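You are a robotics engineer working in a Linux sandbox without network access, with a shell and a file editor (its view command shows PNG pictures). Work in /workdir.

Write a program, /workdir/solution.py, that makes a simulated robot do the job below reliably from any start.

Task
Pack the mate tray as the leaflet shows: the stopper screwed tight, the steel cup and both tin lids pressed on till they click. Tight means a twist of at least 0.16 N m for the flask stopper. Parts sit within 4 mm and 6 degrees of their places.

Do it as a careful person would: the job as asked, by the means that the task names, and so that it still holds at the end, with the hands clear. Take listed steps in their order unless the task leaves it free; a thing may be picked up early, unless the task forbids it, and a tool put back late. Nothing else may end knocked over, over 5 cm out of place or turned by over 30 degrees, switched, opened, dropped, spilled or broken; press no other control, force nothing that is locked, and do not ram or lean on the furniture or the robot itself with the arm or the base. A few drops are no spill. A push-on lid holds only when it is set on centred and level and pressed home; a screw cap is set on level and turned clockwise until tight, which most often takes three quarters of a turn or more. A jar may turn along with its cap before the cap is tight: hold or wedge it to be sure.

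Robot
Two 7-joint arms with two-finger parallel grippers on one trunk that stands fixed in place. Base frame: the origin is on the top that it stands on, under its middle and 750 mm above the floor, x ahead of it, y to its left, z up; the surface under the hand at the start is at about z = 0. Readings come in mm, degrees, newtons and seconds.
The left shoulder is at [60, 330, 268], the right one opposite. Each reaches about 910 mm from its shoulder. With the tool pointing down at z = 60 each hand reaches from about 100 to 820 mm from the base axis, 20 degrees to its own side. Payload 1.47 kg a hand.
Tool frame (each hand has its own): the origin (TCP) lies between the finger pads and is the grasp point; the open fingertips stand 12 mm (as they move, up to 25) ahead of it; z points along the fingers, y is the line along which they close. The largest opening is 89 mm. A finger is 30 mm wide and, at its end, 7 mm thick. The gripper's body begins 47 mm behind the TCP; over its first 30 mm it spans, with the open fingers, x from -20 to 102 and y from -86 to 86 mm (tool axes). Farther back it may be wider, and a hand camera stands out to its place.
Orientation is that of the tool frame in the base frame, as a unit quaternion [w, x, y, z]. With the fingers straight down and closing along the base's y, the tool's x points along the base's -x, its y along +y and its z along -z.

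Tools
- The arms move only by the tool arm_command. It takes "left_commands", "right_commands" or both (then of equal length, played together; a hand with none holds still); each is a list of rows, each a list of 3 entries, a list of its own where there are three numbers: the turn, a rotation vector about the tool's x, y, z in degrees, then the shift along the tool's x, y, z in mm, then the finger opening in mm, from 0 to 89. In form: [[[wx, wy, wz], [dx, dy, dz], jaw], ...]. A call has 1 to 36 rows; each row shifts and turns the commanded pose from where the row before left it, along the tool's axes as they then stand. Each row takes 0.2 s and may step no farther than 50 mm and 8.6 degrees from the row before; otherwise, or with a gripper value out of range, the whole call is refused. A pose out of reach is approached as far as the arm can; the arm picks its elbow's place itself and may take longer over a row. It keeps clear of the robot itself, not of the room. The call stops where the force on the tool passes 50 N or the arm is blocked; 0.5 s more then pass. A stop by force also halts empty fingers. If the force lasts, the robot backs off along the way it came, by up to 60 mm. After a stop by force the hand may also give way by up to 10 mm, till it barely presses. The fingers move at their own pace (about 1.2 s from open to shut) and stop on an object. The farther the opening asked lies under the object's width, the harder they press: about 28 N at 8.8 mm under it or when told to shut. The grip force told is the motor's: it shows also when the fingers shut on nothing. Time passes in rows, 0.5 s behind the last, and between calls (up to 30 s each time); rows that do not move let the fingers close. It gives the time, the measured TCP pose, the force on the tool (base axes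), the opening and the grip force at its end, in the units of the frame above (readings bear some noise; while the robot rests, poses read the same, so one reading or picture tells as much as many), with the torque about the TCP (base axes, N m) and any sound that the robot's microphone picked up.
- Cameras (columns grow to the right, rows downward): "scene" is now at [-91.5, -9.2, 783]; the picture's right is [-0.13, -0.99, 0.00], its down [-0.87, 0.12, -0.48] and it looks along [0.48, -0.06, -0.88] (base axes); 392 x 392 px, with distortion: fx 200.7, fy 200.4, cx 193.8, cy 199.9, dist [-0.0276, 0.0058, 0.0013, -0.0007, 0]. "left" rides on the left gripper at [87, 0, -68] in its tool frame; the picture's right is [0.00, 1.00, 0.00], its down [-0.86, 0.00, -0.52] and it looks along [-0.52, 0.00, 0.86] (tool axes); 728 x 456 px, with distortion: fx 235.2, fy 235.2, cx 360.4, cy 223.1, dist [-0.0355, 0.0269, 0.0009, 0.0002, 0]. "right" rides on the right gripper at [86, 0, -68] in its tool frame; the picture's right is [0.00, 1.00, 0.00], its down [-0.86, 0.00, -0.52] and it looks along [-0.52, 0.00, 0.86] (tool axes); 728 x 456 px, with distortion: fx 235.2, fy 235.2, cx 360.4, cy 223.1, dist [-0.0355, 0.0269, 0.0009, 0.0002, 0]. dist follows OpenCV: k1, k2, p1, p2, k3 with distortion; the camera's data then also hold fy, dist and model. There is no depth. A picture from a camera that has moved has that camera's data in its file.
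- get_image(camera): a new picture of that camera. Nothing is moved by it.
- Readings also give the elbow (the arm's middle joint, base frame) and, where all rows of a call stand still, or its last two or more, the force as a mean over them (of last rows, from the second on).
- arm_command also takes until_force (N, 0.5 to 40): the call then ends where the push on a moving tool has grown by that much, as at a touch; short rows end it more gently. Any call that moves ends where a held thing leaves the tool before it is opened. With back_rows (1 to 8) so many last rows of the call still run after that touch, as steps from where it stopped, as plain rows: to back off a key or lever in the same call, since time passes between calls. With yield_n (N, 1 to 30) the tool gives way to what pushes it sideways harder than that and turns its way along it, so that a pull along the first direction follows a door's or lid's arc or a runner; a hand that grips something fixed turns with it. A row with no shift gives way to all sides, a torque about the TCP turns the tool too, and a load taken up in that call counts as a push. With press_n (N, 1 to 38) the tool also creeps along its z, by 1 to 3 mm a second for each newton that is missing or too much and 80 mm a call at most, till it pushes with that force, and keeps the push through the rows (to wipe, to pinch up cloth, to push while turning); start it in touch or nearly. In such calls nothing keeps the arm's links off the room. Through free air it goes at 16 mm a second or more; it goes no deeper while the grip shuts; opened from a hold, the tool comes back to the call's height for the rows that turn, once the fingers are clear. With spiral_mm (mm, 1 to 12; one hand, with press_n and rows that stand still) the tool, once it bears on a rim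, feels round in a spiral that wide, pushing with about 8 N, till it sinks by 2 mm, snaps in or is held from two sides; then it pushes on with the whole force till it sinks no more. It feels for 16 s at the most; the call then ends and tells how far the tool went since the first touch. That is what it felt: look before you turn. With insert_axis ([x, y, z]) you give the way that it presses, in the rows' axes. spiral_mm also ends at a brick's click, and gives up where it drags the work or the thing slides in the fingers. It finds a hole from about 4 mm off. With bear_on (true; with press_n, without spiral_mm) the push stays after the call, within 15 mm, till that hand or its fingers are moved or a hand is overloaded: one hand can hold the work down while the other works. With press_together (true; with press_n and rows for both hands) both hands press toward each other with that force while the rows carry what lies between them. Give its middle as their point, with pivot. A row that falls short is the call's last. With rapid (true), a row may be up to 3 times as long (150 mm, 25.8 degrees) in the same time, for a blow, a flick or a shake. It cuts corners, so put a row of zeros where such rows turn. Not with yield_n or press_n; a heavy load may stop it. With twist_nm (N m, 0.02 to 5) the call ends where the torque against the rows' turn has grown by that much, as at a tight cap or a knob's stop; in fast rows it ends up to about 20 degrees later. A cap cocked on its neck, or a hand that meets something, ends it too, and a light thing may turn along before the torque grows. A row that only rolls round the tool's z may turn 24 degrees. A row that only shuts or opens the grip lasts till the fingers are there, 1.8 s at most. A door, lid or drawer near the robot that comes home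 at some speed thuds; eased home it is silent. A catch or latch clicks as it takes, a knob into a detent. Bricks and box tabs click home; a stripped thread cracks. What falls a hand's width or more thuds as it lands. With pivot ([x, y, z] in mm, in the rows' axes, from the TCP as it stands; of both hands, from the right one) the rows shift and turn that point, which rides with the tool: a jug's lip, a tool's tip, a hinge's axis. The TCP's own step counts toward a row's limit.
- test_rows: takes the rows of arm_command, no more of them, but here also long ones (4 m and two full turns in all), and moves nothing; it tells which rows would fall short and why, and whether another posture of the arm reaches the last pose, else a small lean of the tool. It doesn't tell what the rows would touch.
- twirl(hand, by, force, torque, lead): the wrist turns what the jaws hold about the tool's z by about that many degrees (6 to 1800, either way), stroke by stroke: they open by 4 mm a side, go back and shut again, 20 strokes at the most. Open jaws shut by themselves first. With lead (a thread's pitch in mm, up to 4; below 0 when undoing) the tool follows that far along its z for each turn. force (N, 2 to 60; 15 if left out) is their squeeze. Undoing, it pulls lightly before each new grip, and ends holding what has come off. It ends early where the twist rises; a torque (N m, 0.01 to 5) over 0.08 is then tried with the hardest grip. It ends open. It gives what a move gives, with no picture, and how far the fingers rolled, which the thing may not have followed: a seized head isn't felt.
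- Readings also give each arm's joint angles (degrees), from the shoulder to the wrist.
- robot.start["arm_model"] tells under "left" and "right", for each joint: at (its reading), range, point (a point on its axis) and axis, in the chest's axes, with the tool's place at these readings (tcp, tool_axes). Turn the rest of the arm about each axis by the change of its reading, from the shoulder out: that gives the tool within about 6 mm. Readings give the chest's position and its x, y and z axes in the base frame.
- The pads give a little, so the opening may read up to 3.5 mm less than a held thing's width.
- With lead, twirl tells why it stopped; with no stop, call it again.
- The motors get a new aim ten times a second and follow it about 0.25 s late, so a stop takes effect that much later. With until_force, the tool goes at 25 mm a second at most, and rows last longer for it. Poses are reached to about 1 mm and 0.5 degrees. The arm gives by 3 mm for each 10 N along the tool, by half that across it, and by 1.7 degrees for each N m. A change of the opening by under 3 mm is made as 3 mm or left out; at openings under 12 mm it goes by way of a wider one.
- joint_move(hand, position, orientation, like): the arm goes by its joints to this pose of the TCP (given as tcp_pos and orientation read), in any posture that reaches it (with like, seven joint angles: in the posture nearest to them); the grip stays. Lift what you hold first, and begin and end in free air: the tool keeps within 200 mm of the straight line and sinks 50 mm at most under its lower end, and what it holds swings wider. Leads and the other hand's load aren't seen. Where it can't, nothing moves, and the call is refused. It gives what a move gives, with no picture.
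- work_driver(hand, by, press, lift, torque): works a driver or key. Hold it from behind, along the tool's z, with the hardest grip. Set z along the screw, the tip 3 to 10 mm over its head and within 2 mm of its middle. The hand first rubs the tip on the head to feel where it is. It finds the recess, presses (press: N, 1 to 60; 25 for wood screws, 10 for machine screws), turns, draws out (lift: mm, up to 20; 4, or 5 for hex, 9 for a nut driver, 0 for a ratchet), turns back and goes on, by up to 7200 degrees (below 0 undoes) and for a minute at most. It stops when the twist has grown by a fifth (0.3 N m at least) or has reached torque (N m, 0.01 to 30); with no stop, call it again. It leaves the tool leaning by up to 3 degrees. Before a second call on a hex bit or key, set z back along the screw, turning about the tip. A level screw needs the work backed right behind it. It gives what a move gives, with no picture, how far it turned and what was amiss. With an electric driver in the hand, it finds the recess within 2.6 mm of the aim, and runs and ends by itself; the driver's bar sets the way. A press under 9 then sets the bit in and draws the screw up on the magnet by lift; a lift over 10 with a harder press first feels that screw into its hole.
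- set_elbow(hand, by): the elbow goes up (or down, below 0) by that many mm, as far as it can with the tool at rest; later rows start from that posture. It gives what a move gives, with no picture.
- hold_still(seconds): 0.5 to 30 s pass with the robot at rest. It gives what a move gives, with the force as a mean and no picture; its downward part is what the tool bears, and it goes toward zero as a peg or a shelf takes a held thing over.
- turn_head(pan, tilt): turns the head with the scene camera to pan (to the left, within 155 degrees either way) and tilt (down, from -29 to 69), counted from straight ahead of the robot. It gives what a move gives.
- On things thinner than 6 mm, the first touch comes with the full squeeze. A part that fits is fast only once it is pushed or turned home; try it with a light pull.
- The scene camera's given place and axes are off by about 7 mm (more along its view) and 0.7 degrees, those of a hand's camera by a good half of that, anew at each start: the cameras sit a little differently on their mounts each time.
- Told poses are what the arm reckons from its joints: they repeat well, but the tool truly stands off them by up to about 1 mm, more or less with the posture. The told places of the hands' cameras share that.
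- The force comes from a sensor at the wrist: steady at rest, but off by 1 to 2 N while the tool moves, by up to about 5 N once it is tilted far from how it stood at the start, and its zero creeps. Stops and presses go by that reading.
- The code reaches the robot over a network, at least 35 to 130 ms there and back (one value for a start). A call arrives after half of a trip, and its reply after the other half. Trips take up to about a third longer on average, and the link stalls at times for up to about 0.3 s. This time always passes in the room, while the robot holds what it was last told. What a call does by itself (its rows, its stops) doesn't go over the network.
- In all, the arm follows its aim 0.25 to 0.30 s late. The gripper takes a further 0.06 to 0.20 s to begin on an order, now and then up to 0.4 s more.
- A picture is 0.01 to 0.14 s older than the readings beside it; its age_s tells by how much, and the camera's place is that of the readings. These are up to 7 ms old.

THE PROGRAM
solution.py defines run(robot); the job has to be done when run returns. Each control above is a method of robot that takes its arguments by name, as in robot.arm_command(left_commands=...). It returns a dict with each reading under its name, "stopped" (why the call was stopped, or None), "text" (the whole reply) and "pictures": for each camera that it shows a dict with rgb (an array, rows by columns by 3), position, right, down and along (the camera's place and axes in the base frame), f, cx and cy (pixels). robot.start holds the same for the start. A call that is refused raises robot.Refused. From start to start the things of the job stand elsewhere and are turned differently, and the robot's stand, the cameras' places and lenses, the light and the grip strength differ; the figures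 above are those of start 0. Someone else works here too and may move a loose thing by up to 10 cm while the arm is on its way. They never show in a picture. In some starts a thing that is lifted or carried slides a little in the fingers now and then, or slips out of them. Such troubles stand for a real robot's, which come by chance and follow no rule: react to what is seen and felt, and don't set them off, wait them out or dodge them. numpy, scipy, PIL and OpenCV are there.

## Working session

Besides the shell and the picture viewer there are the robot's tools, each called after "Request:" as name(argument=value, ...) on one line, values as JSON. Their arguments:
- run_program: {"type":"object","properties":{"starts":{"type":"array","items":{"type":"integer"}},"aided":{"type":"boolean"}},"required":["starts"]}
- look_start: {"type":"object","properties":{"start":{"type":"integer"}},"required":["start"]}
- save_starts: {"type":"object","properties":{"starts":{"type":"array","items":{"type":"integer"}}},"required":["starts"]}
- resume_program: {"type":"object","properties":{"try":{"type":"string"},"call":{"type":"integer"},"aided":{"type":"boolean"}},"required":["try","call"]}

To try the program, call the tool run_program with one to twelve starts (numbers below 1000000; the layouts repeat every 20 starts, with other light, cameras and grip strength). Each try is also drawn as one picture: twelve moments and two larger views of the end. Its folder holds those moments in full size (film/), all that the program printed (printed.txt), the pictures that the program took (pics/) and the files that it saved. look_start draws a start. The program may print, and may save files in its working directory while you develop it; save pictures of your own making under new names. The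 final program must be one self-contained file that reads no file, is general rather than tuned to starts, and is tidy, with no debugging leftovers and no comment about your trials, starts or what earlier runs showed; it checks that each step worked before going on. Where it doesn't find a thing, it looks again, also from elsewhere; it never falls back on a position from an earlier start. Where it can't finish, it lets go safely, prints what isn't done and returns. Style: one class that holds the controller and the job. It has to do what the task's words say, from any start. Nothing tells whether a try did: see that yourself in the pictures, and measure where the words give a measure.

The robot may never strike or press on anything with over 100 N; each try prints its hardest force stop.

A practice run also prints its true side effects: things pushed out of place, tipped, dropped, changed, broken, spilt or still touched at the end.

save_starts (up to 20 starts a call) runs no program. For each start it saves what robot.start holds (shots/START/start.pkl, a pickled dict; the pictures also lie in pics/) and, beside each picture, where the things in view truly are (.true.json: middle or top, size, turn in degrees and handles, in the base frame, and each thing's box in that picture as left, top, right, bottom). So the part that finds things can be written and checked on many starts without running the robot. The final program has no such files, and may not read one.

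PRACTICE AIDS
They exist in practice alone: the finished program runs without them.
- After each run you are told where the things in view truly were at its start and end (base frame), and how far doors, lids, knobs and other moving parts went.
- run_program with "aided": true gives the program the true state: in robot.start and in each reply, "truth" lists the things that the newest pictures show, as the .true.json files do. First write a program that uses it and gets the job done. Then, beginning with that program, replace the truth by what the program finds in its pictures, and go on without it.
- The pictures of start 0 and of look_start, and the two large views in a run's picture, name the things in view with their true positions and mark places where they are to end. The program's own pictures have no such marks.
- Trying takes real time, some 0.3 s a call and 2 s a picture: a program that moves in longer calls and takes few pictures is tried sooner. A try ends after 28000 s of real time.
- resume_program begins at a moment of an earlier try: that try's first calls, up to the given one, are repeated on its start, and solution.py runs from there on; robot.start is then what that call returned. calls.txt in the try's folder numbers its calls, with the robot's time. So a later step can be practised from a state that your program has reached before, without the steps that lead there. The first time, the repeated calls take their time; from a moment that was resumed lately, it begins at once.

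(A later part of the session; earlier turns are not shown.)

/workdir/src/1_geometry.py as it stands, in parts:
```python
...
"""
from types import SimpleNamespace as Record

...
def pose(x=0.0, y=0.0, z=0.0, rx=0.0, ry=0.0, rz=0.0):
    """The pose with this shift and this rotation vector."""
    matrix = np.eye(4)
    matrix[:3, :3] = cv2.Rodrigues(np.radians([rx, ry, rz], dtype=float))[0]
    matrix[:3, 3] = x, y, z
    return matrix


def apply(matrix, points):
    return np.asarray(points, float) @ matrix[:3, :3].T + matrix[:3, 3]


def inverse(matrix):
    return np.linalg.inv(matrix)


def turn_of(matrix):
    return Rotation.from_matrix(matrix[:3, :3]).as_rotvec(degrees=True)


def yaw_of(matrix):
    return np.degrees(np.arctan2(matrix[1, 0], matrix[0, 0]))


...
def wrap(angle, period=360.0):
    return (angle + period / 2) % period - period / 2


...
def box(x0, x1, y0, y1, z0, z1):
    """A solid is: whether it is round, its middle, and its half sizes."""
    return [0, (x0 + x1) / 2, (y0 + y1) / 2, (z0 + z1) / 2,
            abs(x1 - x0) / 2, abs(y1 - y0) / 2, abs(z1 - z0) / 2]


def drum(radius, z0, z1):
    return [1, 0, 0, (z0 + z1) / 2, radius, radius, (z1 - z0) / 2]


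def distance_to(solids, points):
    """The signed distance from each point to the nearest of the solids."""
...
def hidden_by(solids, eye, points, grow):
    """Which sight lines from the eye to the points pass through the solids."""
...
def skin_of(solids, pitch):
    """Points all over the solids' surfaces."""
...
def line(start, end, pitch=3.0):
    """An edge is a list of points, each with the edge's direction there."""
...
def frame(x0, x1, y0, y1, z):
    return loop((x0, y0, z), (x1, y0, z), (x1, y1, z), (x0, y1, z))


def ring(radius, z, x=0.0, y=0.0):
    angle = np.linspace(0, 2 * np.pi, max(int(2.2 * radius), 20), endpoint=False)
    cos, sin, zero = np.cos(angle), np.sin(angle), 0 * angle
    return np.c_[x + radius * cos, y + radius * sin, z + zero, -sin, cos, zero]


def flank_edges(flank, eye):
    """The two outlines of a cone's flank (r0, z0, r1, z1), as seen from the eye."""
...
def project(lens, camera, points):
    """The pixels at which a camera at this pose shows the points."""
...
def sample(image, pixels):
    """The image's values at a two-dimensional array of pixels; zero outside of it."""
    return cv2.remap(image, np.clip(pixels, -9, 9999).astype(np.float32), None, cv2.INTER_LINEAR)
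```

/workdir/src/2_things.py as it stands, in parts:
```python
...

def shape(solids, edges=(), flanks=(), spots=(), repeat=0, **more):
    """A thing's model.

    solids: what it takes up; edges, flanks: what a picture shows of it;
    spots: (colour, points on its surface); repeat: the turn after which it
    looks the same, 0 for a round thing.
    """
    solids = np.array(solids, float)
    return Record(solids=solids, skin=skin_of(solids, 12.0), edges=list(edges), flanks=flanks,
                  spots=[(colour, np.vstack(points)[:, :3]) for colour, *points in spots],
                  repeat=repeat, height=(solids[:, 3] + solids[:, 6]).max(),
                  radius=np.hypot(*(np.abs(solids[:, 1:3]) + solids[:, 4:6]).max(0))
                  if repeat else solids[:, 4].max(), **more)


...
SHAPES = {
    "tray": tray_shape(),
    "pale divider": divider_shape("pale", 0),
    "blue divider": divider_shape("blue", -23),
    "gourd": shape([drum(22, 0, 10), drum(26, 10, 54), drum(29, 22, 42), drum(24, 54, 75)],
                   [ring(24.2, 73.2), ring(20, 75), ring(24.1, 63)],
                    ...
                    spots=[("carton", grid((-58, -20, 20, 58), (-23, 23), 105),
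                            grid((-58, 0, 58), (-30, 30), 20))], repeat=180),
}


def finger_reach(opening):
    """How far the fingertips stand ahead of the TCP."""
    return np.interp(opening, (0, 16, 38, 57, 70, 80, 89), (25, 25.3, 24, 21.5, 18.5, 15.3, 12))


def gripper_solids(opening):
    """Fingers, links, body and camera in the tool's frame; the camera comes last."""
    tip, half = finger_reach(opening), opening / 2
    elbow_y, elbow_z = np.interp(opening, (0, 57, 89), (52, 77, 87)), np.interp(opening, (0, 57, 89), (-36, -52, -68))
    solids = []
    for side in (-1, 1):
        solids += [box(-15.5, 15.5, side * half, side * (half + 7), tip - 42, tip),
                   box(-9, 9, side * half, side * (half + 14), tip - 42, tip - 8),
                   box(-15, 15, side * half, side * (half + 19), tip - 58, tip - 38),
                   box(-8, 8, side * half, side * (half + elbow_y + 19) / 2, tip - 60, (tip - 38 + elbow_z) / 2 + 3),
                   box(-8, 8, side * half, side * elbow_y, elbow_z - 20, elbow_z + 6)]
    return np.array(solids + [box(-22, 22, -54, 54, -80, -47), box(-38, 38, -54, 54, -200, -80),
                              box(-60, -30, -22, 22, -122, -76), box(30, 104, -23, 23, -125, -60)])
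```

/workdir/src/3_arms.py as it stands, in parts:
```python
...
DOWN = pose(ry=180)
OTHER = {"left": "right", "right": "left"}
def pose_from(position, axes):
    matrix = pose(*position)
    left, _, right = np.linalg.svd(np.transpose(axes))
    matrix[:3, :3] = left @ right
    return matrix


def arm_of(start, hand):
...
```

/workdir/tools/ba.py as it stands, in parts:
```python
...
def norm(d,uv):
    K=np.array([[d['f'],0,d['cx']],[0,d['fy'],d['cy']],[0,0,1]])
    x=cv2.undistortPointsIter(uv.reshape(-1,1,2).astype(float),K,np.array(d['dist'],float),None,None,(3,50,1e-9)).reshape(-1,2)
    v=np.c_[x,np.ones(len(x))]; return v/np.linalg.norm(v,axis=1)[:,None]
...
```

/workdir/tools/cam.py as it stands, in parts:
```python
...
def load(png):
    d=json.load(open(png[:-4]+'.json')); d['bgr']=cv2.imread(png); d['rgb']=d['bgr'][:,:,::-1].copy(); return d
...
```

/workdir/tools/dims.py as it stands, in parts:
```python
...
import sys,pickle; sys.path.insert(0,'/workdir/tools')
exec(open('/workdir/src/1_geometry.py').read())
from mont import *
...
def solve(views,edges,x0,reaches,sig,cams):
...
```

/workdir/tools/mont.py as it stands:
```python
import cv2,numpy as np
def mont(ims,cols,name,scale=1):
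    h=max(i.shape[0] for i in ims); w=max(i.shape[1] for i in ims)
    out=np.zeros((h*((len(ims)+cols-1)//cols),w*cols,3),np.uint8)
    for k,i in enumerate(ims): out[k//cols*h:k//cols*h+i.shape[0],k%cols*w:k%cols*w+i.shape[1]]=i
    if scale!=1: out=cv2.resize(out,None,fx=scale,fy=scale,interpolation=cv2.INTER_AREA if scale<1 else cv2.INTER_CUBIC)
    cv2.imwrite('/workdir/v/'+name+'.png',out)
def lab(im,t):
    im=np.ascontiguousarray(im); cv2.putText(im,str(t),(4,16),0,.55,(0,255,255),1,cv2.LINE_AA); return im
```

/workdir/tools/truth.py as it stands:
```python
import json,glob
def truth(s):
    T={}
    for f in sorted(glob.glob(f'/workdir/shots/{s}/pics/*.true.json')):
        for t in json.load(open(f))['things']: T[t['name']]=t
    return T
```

View /workdir/v/a.png

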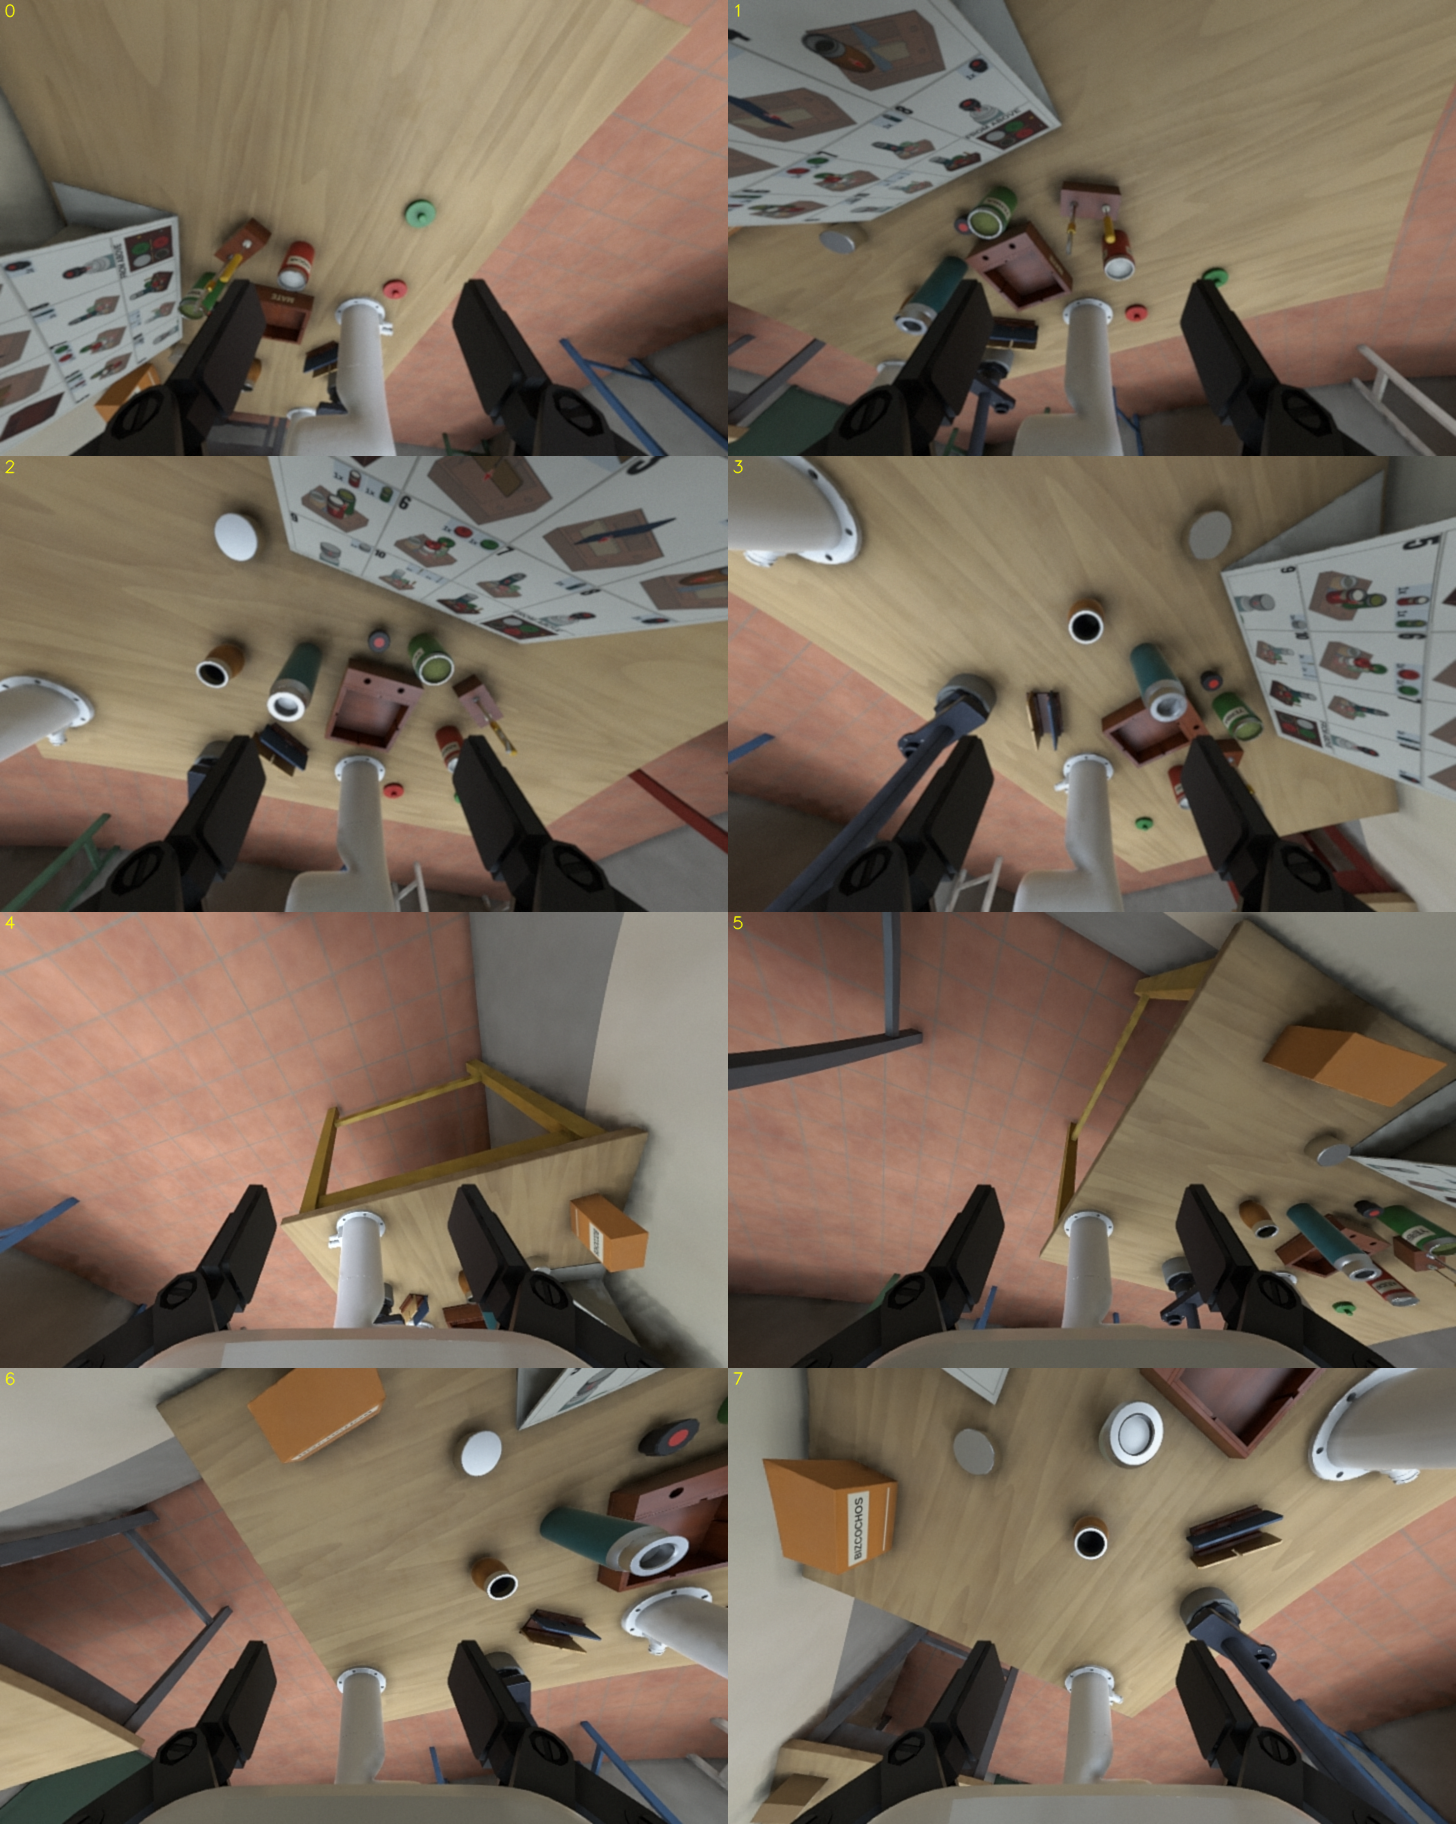

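```bash
cd /workdir && python - <<'E'
import sys,pickle; sys.path.insert(0,'tools')
from mont import *
for f in ('1_geometry','2_things','3_arms'): exec(open(f'/workdir/src/{f}.py').read())
import glob
for s in range(20):
    st=pickle.load(open(f'shots/{s}/start.pkl','rb'))
    r=[]
    for h in ('left','right'):
        d=st['pictures'][h]; w,x,y,z=st[h+'_orientation']; T=pose(*st[h+'_tcp_pos']); T[:3,:3]=Rotation.from_quat([x,y,z,w]).as_matrix()
        C=inverse(T)@pose_from(d['position'],[d['right'],d['down'],d['along']])
        r.append((d['rgb'].shape[:2],d['f'],np.round(C[:3,3]).tolist(),np.round(C[:3,2],2).tolist()))
    print(s,r,np.round(st['pictures']['scene']['position']))
ims=[]
for run,i in (('007_start9',3),('007_start9',7),('007_start6',3),('007_start6',7)):
    d=pickle.load(open(f'runs/{run}/survey.pkl','rb'))[i]['pic']; im=cv2.resize(d['rgb'][...,::-1].copy(),None,fx=2,fy=2,interpolation=cv2.INTER_CUBIC)
    C=pose_from(d['position'],[d['right'],d['down'],d['along']]); lens=(d['f'],d['fy'],d['cx'],d['cy'],*d['dist'])
    P=np.vstack([ring(50,z)[:,:3] for z in (0,50,100,200,300)]+[line((0,0,0),(0,0,400))[:,:3]]+[ring(63,0,60,y)[:,:3] for y in (-330,330)]+[ring(45,z,60,y)[:,:3] for y in (-330,330) for z in (100,200)])
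    for u,v in project(lens,C,P)*2+.5: 
        if 0<u<1456 and 0<v<912: cv2.circle(im,(int(u),int(v)),1,(0,255,255),-1)
    ims.append(im[250:,:728] if i==3 else im[250:,728:])
mont(ims,2,'a')
E
```

```text
0 [((456, 728), 235.2, [86.0, -1.0, -68.0], [-0.52, -0.0, 0.85]), ((456, 728), 235.2, [87.0, -1.0, -68.0], [-0.52, -0.0, 0.85])] [-92.  -9. 783.]
1 [((456, 728), 235.2, [86.0, 0.0, -67.0], [-0.52, -0.0, 0.86]), ((456, 728), 235.2, [86.0, -0.0, -68.0], [-0.52, 0.0, 0.86])] [-87. -11. 788.]
2 [((456, 728), 235.2, [87.0, 0.0, -68.0], [-0.52, -0.0, 0.86]), ((456, 728), 235.2, [86.0, 1.0, -67.0], [-0.52, -0.0, 0.86])] [-91.  -4. 783.]
3 [((456, 728), 235.2, [86.0, 0.0, -68.0], [-0.52, 0.0, 0.86]), ((456, 728), 235.2, [86.0, -1.0, -67.0], [-0.52, 0.0, 0.86])] [-95. -18. 782.]
4 [((456, 728), 235.2, [86.0, -1.0, -68.0], [-0.52, -0.0, 0.86]), ((456, 728), 235.2, [87.0, -1.0, -68.0], [-0.52, -0.0, 0.86])] [-100.    7.  775.]
5 [((456, 728), 235.2, [86.0, -1.0, -68.0], [-0.52, -0.0, 0.86]), ((456, 728), 235.2, [87.0, -0.0, -68.0], [-0.52, -0.0, 0.86])] [-89.   3. 785.]
6 [((456, 728), 235.2, [87.0, 1.0, -68.0], [-0.52, -0.0, 0.86]), ((456, 728), 235.2, [86.0, 0.0, -68.0], [-0.52, -0.0, 0.86])] [-96. -22. 781.]
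7 [((456, 728), 235.2, [87.0, 1.0, -67.0], [-0.52, 0.0, 0.86]), ((456, 728), 235.2, [86.0, -0.0, -67.0], [-0.52, 0.0, 0.86])] [-91. -26. 787.]
8 [((456, 728), 235.2, [86.0, -0.0, -68.0], [-0.52, -0.0, 0.86]), ((456, 728), 235.2, [87.0, -0.0, -68.0], [-0.52, -0.0, 0.86])] [-90.   8. 785.]
9 [((456, 728), 235.2, [87.0, 0.0, -68.0], [-0.52, 0.0, 0.86]), ((456, 728), 235.2, [86.0, 0.0, -68.0], [-0.52, 0.0, 0.86])] [-105.  -40.  782.]
10 [((456, 728), 235.2, [86.0, 0.0, -68.0], [-0.52, 0.0, 0.86]), ((456, 728), 235.2, [86.0, -0.0, -68.0], [-0.52, 0.0, 0.86])] [-95. -14. 781.]
11 [((456, 728), 235.2, [86.0, -0.0, -68.0], [-0.52, 0.0, 0.86]), ((456, 728), 235.2, [87.0, -0.0, -68.0], [-0.52, 0.0, 0.86])] [-90. -18. 787.]
12 [((456, 728), 235.2, [86.0, -0.0, -68.0], [-0.52, 0.0, 0.86]), ((456, 728), 235.2, [86.0, -1.0, -68.0], [-0.52, -0.0, 0.86])] [-96.  10. 779.]
13 [((456, 728), 235.2, [88.0, 0.0, -68.0], [-0.52, -0.0, 0.86]), ((456, 728), 235.2, [87.0, 1.0, -68.0], [-0.52, -0.0, 0.86])] [-92.  -8. 782.]
14 [((456, 728), 235.2, [87.0, 0.0, -68.0], [-0.52, -0.0, 0.86]), ((456, 728), 235.2, [87.0, 1.0, -68.0], [-0.52, -0.0, 0.85])] [-89.  -4. 785.]
15 [((456, 728), 235.2, [87.0, 0.0, -68.0], [-0.52, -0.0, 0.86]), ((456, 728), 235.2, [86.0, 0.0, -68.0], [-0.52, 0.0, 0.86])] [-90.   5. 784.]
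16 [((456, 728), 235.2, [87.0, -0.0, -68.0], [-0.52, -0.0, 0.86]), ((456, 728), 235.2, [87.0, 1.0, -68.0], [-0.52, -0.0, 0.86])] [-93.  11. 782.]
17 [((456, 728), 235.2, [86.0, -1.0, -68.0], [-0.52, 0.0, 0.86]), ((456, 728), 235.2, [87.0, -0.0, -67.0], [-0.52, -0.0, 0.86])] [-97. -22. 781.]
18 [((456, 728), 235.2, [86.0, -0.0, -68.0], [-0.52, -0.0, 0.86]), ((456, 728), 235.2, [87.0, -0.0, -68.0], [-0.52, -0.0, 0.86])] [-91. -12. 784.]
19 [((456, 728), 235.2, [87.0, -0.0, -68.0], [-0.52, -0.0, 0.86]), ((456, 728), 235.2, [87.0, 0.0, -68.0], [-0.52, -0.0, 0.86])] [-93.   8. 781.]
```

View /workdir/v/a.png

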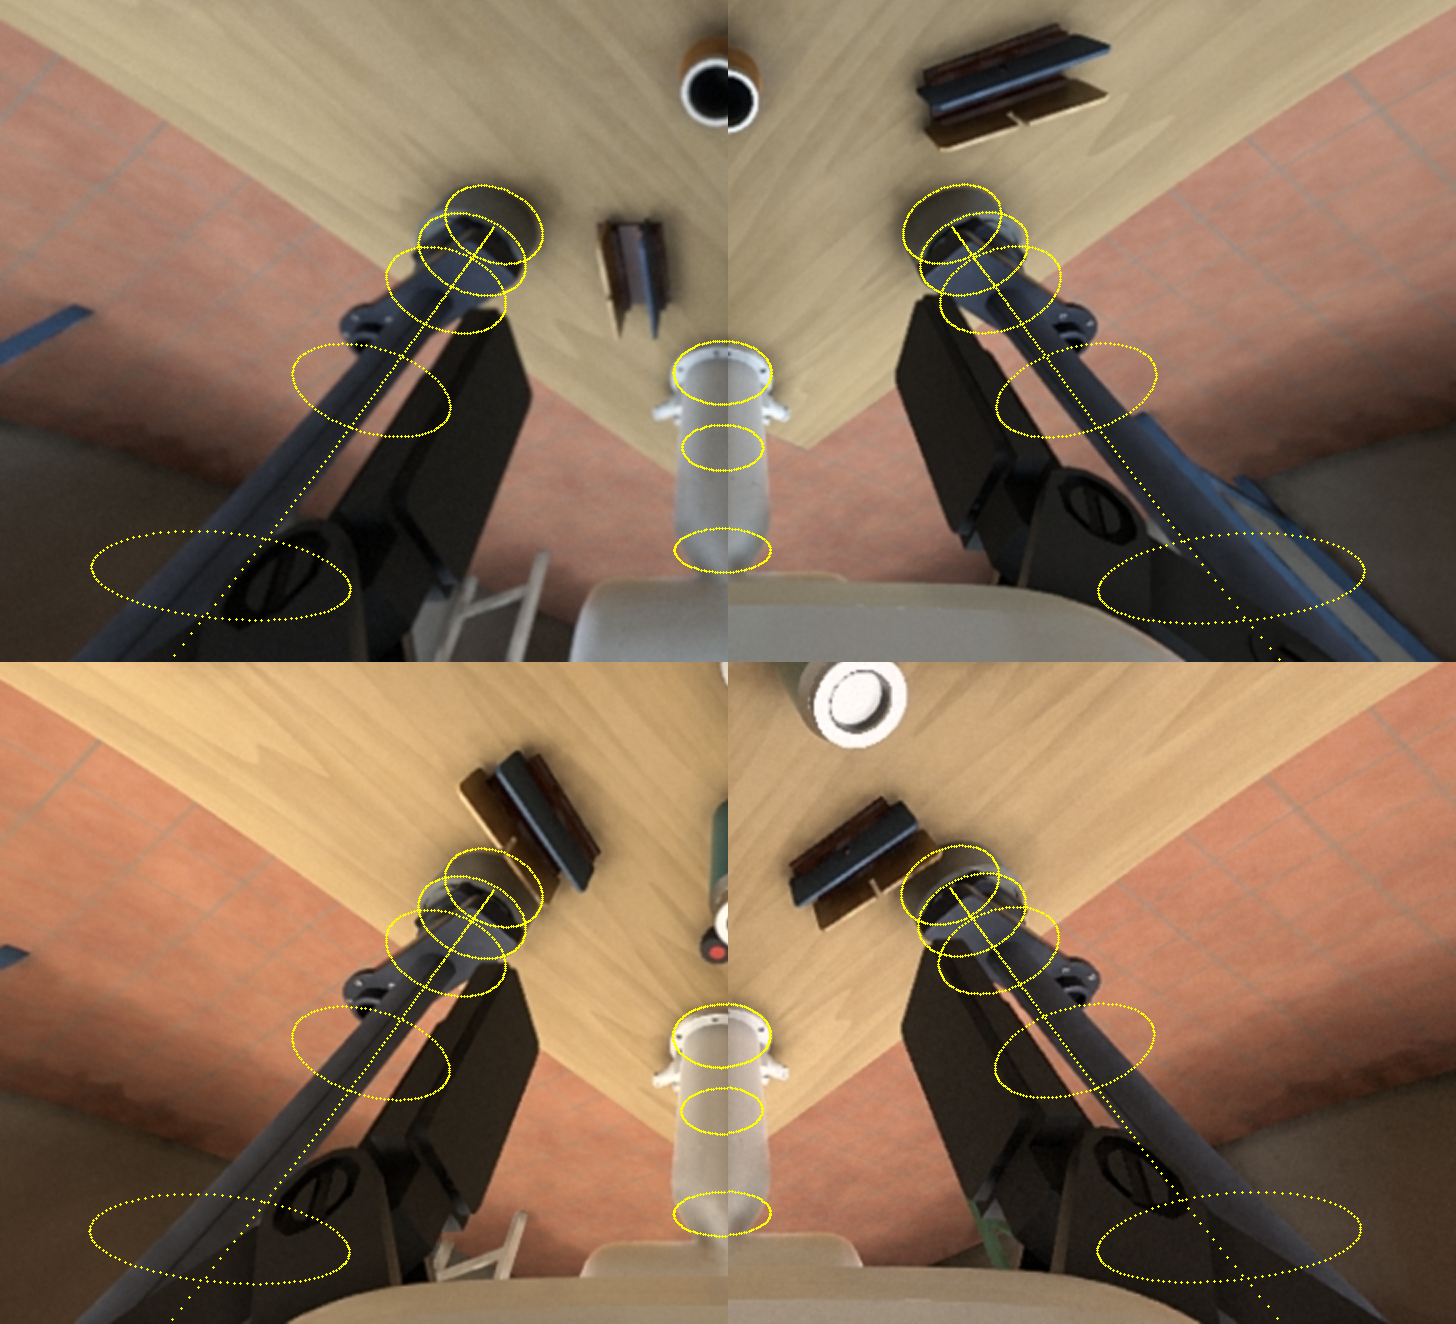

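```bash
cd /workdir && python - <<'E'
import re
p='src/2_things.py'; s=open(p).read()
s=s.replace('''repeat=180),
}
''','''repeat=180),
    "mast": shape([drum(52, 0, 60), box(-70, 30, -28, 28, 0, 130), box(-110, 15, -25, 25, 0, 600)],
                  repeat=360),
    "left base": shape([drum(64, 0, 12), drum(50, 0, 330), box(-85, 0, -22, 22, 0, 60)], repeat=360),
    "wall": shape([box(-900, 900, 0, 20, 0, 600)], repeat=360, pitch=300),
}
SHAPES["right base"] = SHAPES["left base"]

# The leaflet's steps: each part, what takes it, and its place there.
STEPS = {
    "pale divider": ("tray", pose(-16, 0, 6)),
    "blue divider": ("tray", pose(-16, 0, 6, rz=90)),
    "gourd": ("tray", pose(-48, -32, 6)),
    "sugar tin": ("tray", pose(16, -32, 6)),
    "yerba tin": ("tray", pose(16, 32, 6)),
    "sugar lid": ("sugar tin", pose(z=78)),
    "yerba lid": ("yerba tin", pose(z=78)),
    "flask": ("tray", pose(-48, 32, 6)),
    "stopper": ("flask", pose(z=140)),
    "cup": ("flask", pose(z=138)),
    "brush": ("tray", pose(73, 32, 6)),
    "straw": ("tray", pose(73, -32, 6)),
}
''')
s=s.replace("def shape(solids, edges=(), flanks=(), spots=(), repeat=0, **more):","def shape(solids, edges=(), flanks=(), spots=(), repeat=0, pitch=12.0, **more):").replace("skin=skin_of(solids, 12.0)","skin=skin_of(solids, pitch)")
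s=s.replace('''def gripper_solids(opening):
    """Fingers, links, body and camera in the tool's frame; the camera comes last."""''','''@lru_cache(maxsize=None)
def gripper_shape(opening):
    """Fingers, links, body and camera in the tool's frame; the camera comes last."""''')
s=s.replace('''    return np.array(solids + [box(-22, 22, -54, 54, -80, -47), box(-38, 38, -54, 54, -200, -80),
                              box(-60, -30, -22, 22, -122, -76), box(30, 104, -23, 23, -125, -60)])''','''    return shape(solids + [box(-22, 22, -54, 54, -80, -47), box(-38, 38, -54, 54, -200, -80),
                           box(-60, -30, -22, 22, -122, -76), box(30, 104, -23, 23, -125, -60)], repeat=360)


def room_between(first, first_place, second, second_place):
    """The least distance between two shapes; below zero where they overlap."""
    between = inverse(first_place) @ second_place
    return min(distance_to(first.solids, apply(between, second.skin)).min(),
               distance_to(second.solids, apply(inverse(between), first.skin)).min())


def grips_of(name, tilt):
    """The tool's poses for holding a part from above, in the part's frame."""
    model = SHAPES[name]
    tip, (x, z) = finger_reach(model.width), model.grip
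    return [pose(x * side, 0, z - tip + abs(tilt) / 10, rz=yaw) @ pose(ry=tilt) @ DOWN
            @ pose(np.clip(tilt / 3, -9, 9), 0, -tip)
            for yaw in range(0, 360, 180 if "divider" in name else 15) for side in ((1, -1) if x else (1,))]''')
open(p,'w').write(s)
p='src/1_geometry.py'; s=open(p).read()
s=s.replace("from types import","from functools import lru_cache\nfrom types import")
open(p,'w').write(s)
E
cat > tools/base.py <<'E'
import sys,pickle,glob,time; sys.path.insert(0,'/workdir/tools')
for f in sorted(glob.glob('/workdir/src/[0-9]*.py')): exec(compile(open(f).read(),f,'exec'))
from truth import truth
from mont import mont,lab
NAMES={'mate tray':'tray','small gourd':'gourd','small yerba tin':'yerba tin','small sugar tin':'sugar tin','small flask':'flask','steel straw':'straw','straw brush':'brush','yerba tin lid':'yerba lid','sugar tin lid':'sugar lid','flask stopper':'stopper','steel cup':'cup','drilled block':'block','divider stand':'stand','cracker box':'carton'}
def poses(things):
    out={}
    for t in things:
        T=pose(*t['centre'][:2],t['foot_top_z'][0],0,0,t['yaw']); n=NAMES.get(t['name'],t['name'])
        out[n]=T@pose(0,1) if n=='straw' else T
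    return out
E
python - <<'E'
exec(open('/workdir/tools/base.py').read())
# grip check
for t in (0,30,-30):
    G=grips_of('sugar lid',t)[0]; print(t,np.round(apply(G,[(-15,0,25.3),(15,0,25.3),(0,0,0),(87,0,-68)]),1).tolist())
st=pickle.load(open('shots/0/start.pkl','rb')); arms={h:arm_of(st,h) for h in OTHER}
for s in range(20):
    P=poses(truth(s).values()); r=lambda n,h:int(np.linalg.norm(P[n][:2,3]-arms[h].base[:2]))
    print(s,' '.join('%s %d/%d'%(n[:5]+n[-1],r(n,'left'),r(n,'right')) for n in ['tray','pale divider','blue divider','brush','straw'] ), '|',' '.join('%s %d/%d'%(n[:5]+n[-1],r(n,'left'),r(n,'right')) for n in STEPS if n in P and n not in ('brush','straw') and 'div' not in n and not all(215<r(n,h)<660 for h in OTHER) and not any(215<r(n,h)<660 and 260<r('tray',h)<620 for h in OTHER)))
E
```

```text
0 [[15.0, 0.0, 14.7], [-15.0, 0.0, 14.7], [-0.0, 0.0, 40.0], [-87.0, 0.0, 108.0]]
30 [[5.2, 0.0, 14.7], [-20.8, 0.0, 29.7], [4.9, 0.0, 44.1], [-36.5, 0.0, 146.5]]
-30 [[20.8, 0.0, 29.7], [-5.2, 0.0, 14.7], [-4.9, 0.0, 44.1], [-114.2, 0.0, 59.5]]
0 trayy 423/312 pale r 217/483 blue r 236/497 brushh 653/305 straww 609/327 | 
1 trayy 475/337 pale r 324/477 blue r 337/510 brushh 774/305 straww 723/297 | yerbad 670/192
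2 trayy 502/380 pale r 307/609 blue r 346/624 brushh 732/310 straww 679/298 | 
3 trayy 608/232 pale r 349/400 blue r 357/432 brushh 908/407 straww 854/377 | sugarn 749/133 sugard 722/410
4 trayy 388/468 pale r 300/695 blue r 335/725 brushh 610/435 straww 557/428 | 
5 trayy 404/395 pale r 132/545 blue r 161/541 brushh 658/353 straww 628/389 | 
6 trayy 619/274 pale r 296/366 blue r 311/362 brushh 840/375 straww 786/348 | sugarn 745/209
7 trayy 534/244 pale r 361/445 blue r 384/471 brushh 883/448 straww 838/441 | sugarn 848/327 yerban 934/382 yerbad 702/153 cupp 731/362
8 trayy 383/617 pale r 168/600 blue r 201/619 brushh 644/414 straww 609/443 | 
9 trayy 641/217 pale r 445/215 blue r 469/198 brushh 873/329 straww 839/333 | sugarn 828/236 yerban 744/360 sugard 776/123 yerbad 978/318 stoppr 667/364
10 trayy 566/325 pale r 290/450 blue r 316/462 brushh 762/276 straww 710/264 | sugard 730/110
11 trayy 465/288 pale r 274/488 blue r 308/496 brushh 727/295 straww 688/317 | 
12 trayy 433/468 pale r 269/574 blue r 287/609 brushh 664/427 straww 616/437 | flaskk 154/711
13 trayy 497/372 pale r 271/498 blue r 301/513 brushh 801/410 straww 756/412 | 
14 trayy 428/582 pale r 275/430 blue r 295/442 brushh 742/417 straww 691/412 | gourdd 145/696 yerbad 705/211
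15 trayy 429/453 pale r 187/515 blue r 213/523 brushh 666/349 straww 620/365 | 
16 trayy 397/415 pale r 138/593 blue r 178/580 brushh 708/350 straww 654/326 | 
17 trayy 549/227 pale r 375/532 blue r 407/557 brushh 800/354 straww 746/332 | gourdd 214/453 sugarn 908/321 yerban 765/135 sugard 978/528 yerbad 744/217
18 trayy 406/295 pale r 245/508 blue r 276/518 brushh 728/390 straww 677/387 | yerban 712/136
19 trayy 479/400 pale r 185/652 blue r 224/665 brushh 730/398 straww 684/406 | 
```

```bash
cd /workdir && cat > src/4_seeing.py <<'E'


# ---------------------------------------------------------------- measuring by edges

def view_of(picture, hand, screens):
    """A picture with its camera; screens are the (shape, pose) of the robot's parts in front of it."""
    told = pose_from(picture["position"], [picture["right"], picture["down"], picture["along"]])
    image = cv2.GaussianBlur(picture["rgb"].astype(np.float32), (0, 0), 0.7)
    across, down = (cv2.Sobel(image, -1, *order) / 8 for order in ((1, 0), (0, 1)))
    slopes = np.dstack([(across * across).sum(2), (across * down).sum(2), (down * down).sum(2)])
    return Record(hand=hand, told=told, camera=told, image=image, slopes=slopes, screens=screens,
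                  lens=(picture["f"], picture["fy"], picture["cx"], picture["cy"], *picture["dist"]))


def in_picture(view, pixels):
    height, width = view.image.shape[:2]
    return ((pixels > 5) & (pixels < (width - 6, 0.88 * height))).all(-1)


def in_sight(view, points, places, own=None):
    """Which points the picture shows, with neither the robot nor a thing in front of them."""
    eye = view.camera[:3, 3]
    seen = in_picture(view, project(view.lens, view.camera, points))
    screens = [(solids, place, 2.0) for solids, place in view.screens]
    screens += [(SHAPES[name].solids, place, -0.8 if name == own else 1.5) for name, place in places.items()]
    for solids, place, grow in screens:
        if seen.any():
            back = inverse(place)
            seen[seen] = ~hidden_by(solids, apply(back, eye), apply(back, points[seen]), grow)
    return seen


def edges_seen(view, name, places):
    """A thing's edges that a picture shows, in the base frame."""
    model, place = SHAPES[name], places[name]
    eye = apply(inverse(place), view.camera[:3, 3])
    edges = np.vstack(model.edges + [edge for flank in model.flanks for edge in flank_edges(flank, eye)])
    edges = np.c_[apply(place, edges[:, :3]), edges[:, 3:] @ place[:3, :3].T]
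    return edges[in_sight(view, edges[:, :3], places, name)]


def trace(view, points, directions):
    """The pixels of edge points, and the edge's direction in the picture."""
    pixels = project(view.lens, view.camera, points)
    along = project(view.lens, view.camera, points + 0.5 * directions) - pixels
    return pixels, along / (np.linalg.norm(along, axis=-1, keepdims=True) + 1e-9)


def best_shift(views, name, places, pivot, spans, pitches):
    """The pose near the given one at which a thing's edges best cover those in the pictures."""
    steps = [np.arange(-(span // pitch), span // pitch + 1) * pitch for span, pitch in zip(spans, pitches)]
    shifts = np.stack(np.meshgrid(*steps), -1).reshape(-1, 6)
    moves = pivot @ np.array([pose(*shift) for shift in shifts]) @ inverse(pivot)
    scores = -1e-3 * np.linalg.norm(shifts, axis=1)
    for view in views:
        edges = edges_seen(view, name, places)
        if len(edges):
            edges = edges[::len(edges) // 150 + 1]
            turns = moves[:, :3, :3].transpose(0, 2, 1)
            pixels, along = trace(view, edges[:, :3] @ turns + moves[:, None, :3, 3], edges[:, 3:] @ turns)
            xx, xy, yy = np.moveaxis(sample(view.slopes, pixels), -1, 0)
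            u, v = np.moveaxis(along, -1, 0)
            lengthwise = np.maximum(xx * u * u + 2 * xy * u * v + yy * v * v, 0)
            crosswise = np.sqrt(np.maximum(xx + yy - lengthwise, 0))
            scores += np.maximum((crosswise - 2 * np.sqrt(lengthwise)) / (crosswise + 10), 0).sum(1)
    return moves[scores.argmax()] @ places[name]


def match_edges(view, edges, reach):
    """Where the picture has the edges: each point's offset in pixels, whether
    there is an edge, and how the offset changes as the point moves."""
    pixels, along = trace(view, edges[:, :3], edges[:, 3:])
    normal = along[:, ::-1] * (-1, 1)
    steps = np.arange(-reach - 0.5, reach + 0.51, 0.25)
    probes = pixels[:, None] + steps[:, None] * normal[:, None]
    strip = sum(sample(view.image, probes + side * along[:, None]) for side in (-1, 0, 1)) / 3
    contrast = np.linalg.norm(strip[:, 4:] - strip[:, :-4], axis=2)
    peak, top = contrast.argmax(1), contrast.max(1)
    near = np.abs(np.arange(contrast.shape[1]) - peak[:, None]) <= np.minimum(
        np.minimum(peak, contrast.shape[1] - 1 - peak), 4)[:, None]
    weights = np.maximum(contrast - 0.8 * top[:, None], 0) * near + 1e-9
    offsets = weights @ steps[2:-2] / weights.sum(1)
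    found = (peak > 0) & (peak < contrast.shape[1] - 1) & (top > 5)
    gains = np.stack([((project(view.lens, view.camera, edges[:, :3] + 0.1 * axis) - pixels) * normal).sum(1)
                      for axis in np.eye(3)], 1) / 0.1
    return offsets, found, gains


def leverage(pivot, points, gains):
    """How the offsets change with a shift and a turn about the pivot's axes."""
    local = gains @ pivot[:3, :3]
    return np.c_[local, np.radians(np.cross(apply(inverse(pivot), points), local))]


def fit_edges(views, places, loose, reaches=(2.5, 2, 1.5, 1.5), mounts=None):
    """Moves things in `places` till their edges lie on those in the pictures.

    loose gives for each of them a pivot and how far it may be off about the pivot's
    axes. With mounts, the cameras' seats on the hands are fitted too. Returns for each
    thing how many edge points are in sight and what share of them the pictures confirm.
    """
    keys = list(loose) + list(mounts or ())
    leeway = np.concatenate([loose[key][1] if key in loose else MOUNT_LEEWAY for key in keys]) + 1e-4
    columns = {key: slice(6 * index, 6 * index + 6) for index, key in enumerate(keys)}
    total = np.zeros(len(leeway))
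    for reach in reaches:
        slopes, offsets, weights = [np.zeros((0, len(total)))], [np.zeros(0)], [np.zeros(0)]
        counts = {name: np.zeros(2) for name in loose}
        for view in views:
            for name, (pivot, _) in loose.items():
                edges = edges_seen(view, name, places)
                if len(edges) < 6:
                    continue
                offset, found, gains = match_edges(view, edges, reach)
                counts[name] += len(edges), (found & (np.abs(offset) < 0.8)).sum()
                slope = np.zeros((len(edges), len(total)))
                slope[:, columns[name]] = leverage(pivot, edges[:, :3], gains)
                if view.hand in columns:
                    slope[:, columns[view.hand]] = -leverage(view.camera, edges[:, :3], gains)
                slopes.append(slope[found])
                offsets.append(offset[found])
                weights.append(np.full(found.sum(), 8 * min(1, 60 / len(edges))))
        slopes, offsets, weights = np.vstack(slopes), np.concatenate(offsets), np.concatenate(weights)
        step = np.zeros(len(total))
        for scale in (reach, reach / 2, reach / 4, reach / 4):
            weighted = slopes.T * (weights / (1 + ((offsets - slopes @ step) / scale) ** 2))
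            step = np.linalg.solve(weighted @ slopes + np.diag(leeway ** -2.0),
                                   weighted @ offsets - total / leeway ** 2)
        total += step
        for name, (pivot, _) in loose.items():
            places[name] = pivot @ pose(*step[columns[name]]) @ inverse(pivot) @ places[name]
        for hand in mounts or ():
            mounts[hand] = mounts[hand] @ pose(*step[columns[hand]])
            for view in views:
                view.camera = view.told @ mounts[view.hand]
    return {name: (seen, confirmed / max(seen, 1)) for name, (seen, confirmed) in counts.items()}


MOUNT_LEEWAY = (2.0, 2.0, 5.0, 0.6, 0.6, 0.6)
E
cat > tools/t_fit.py <<'E'
exec(open('/workdir/tools/base.py').read())
def toolpose(now,h):
    w,x,y,z=now[h+'_orientation']; T=pose(*now[h+'_tcp_pos']); T[:3,:3]=Rotation.from_quat([x,y,z,w]).as_matrix(); return T
FIXED={'mast':pose(),'left base':pose(60,330),'right base':pose(60,-330)}
for s in (9,6):
    o=pickle.load(open(f'runs/007_start{s}/survey.pkl','rb'))[:8]
    V=[view_of(d['pic'],d['hand'],[(gripper_shape(89).solids[:-1],toolpose(d['now'],d['hand']))]) for d in o]
    P0=poses(truth(s).values()); P={**P0,**FIXED}; M={'left':pose(),'right':pose()}
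    names=[n for n in P0 if SHAPES[n].edges]
    t=time.time()
    r=fit_edges(V,P,{n:(P[n],(5,5,0,0,0,5 if SHAPES[n].repeat else 0)) for n in names},(4,3,2.5,2,1.5,1.5),M)
    print('time',time.time()-t,{h:np.round(np.r_[M[h][:3,3],turn_of(M[h])],2).tolist() for h in M})
    for n in names: print('%-13s'%n,np.round(P[n][:2,3]-P0[n][:2,3],1),'%.1f'%wrap(yaw_of(P[n])-yaw_of(P0[n])),int(r[n][0]),'%.2f'%r[n][1])
E
python tools/t_fit.py
```

```text
time 1.8711872100830078 {'left': [-2.34, -1.15, -4.11, -0.0, 0.12, 0.01], 'right': [-1.5, -5.35, 5.13, -0.71, 0.32, -0.18]}
tray          [1.2 0.8] -0.0 1811 0.76
pale divider  [2.1 1.5] 0.4 872 0.51
blue divider  [1.6 1. ] 0.5 1041 0.52
gourd         [0.6 2.4] 0.0 774 0.67
yerba tin     [1.3 0.5] -0.0 1066 0.51
sugar tin     [ 2.3 -0.2] -0.0 810 0.64
flask         [1.2 1.6] -0.0 1250 0.77
straw         [2.2 0.3] 0.0 328 0.57
brush         [ 1.1 -0. ] -0.0 219 0.75
yerba lid     [-0.  -1.2] 0.0 342 0.77
sugar lid     [-1.2  0.2] -0.0 348 0.83
stopper       [1. 1.] -0.0 450 0.77
cup           [1.5 2.5] -0.0 505 0.68
carton        [-0.7  2.4] -0.1 465 0.78
block         [2.7 0.8] 0.4 352 0.78
time 1.687614917755127 {'left': [-0.57, 4.21, 4.72, -0.11, 0.26, 0.18], 'right': [1.07, -1.62, -0.71, 0.21, 0.15, -0.09]}
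tray          [0.7 0.7] -0.1 1900 0.89
pale divider  [0.8 0.7] 0.0 862 0.61
blue divider  [-0.8  1.6] 0.3 954 0.64
gourd         [-0.   1.5] 0.0 773 0.62
yerba tin     [0.9 1.1] 0.0 870 0.57
sugar tin     [1.2 0.8] -0.0 861 0.65
flask         [0.6 0.6] -0.0 1022 0.87
straw         [1.  0.2] 0.0 466 0.62
brush         [0.7 1.2] 0.0 329 0.78
yerba lid     [1.3 0.1] 0.0 439 0.75
stopper       [0.2 0.4] 0.0 546 0.78
cup           [0.7 1.6] 0.0 468 0.82
block         [1.1 1.3] 0.3 397 0.90
carton        [-1.7  1.7] -0.2 504 0.85
```

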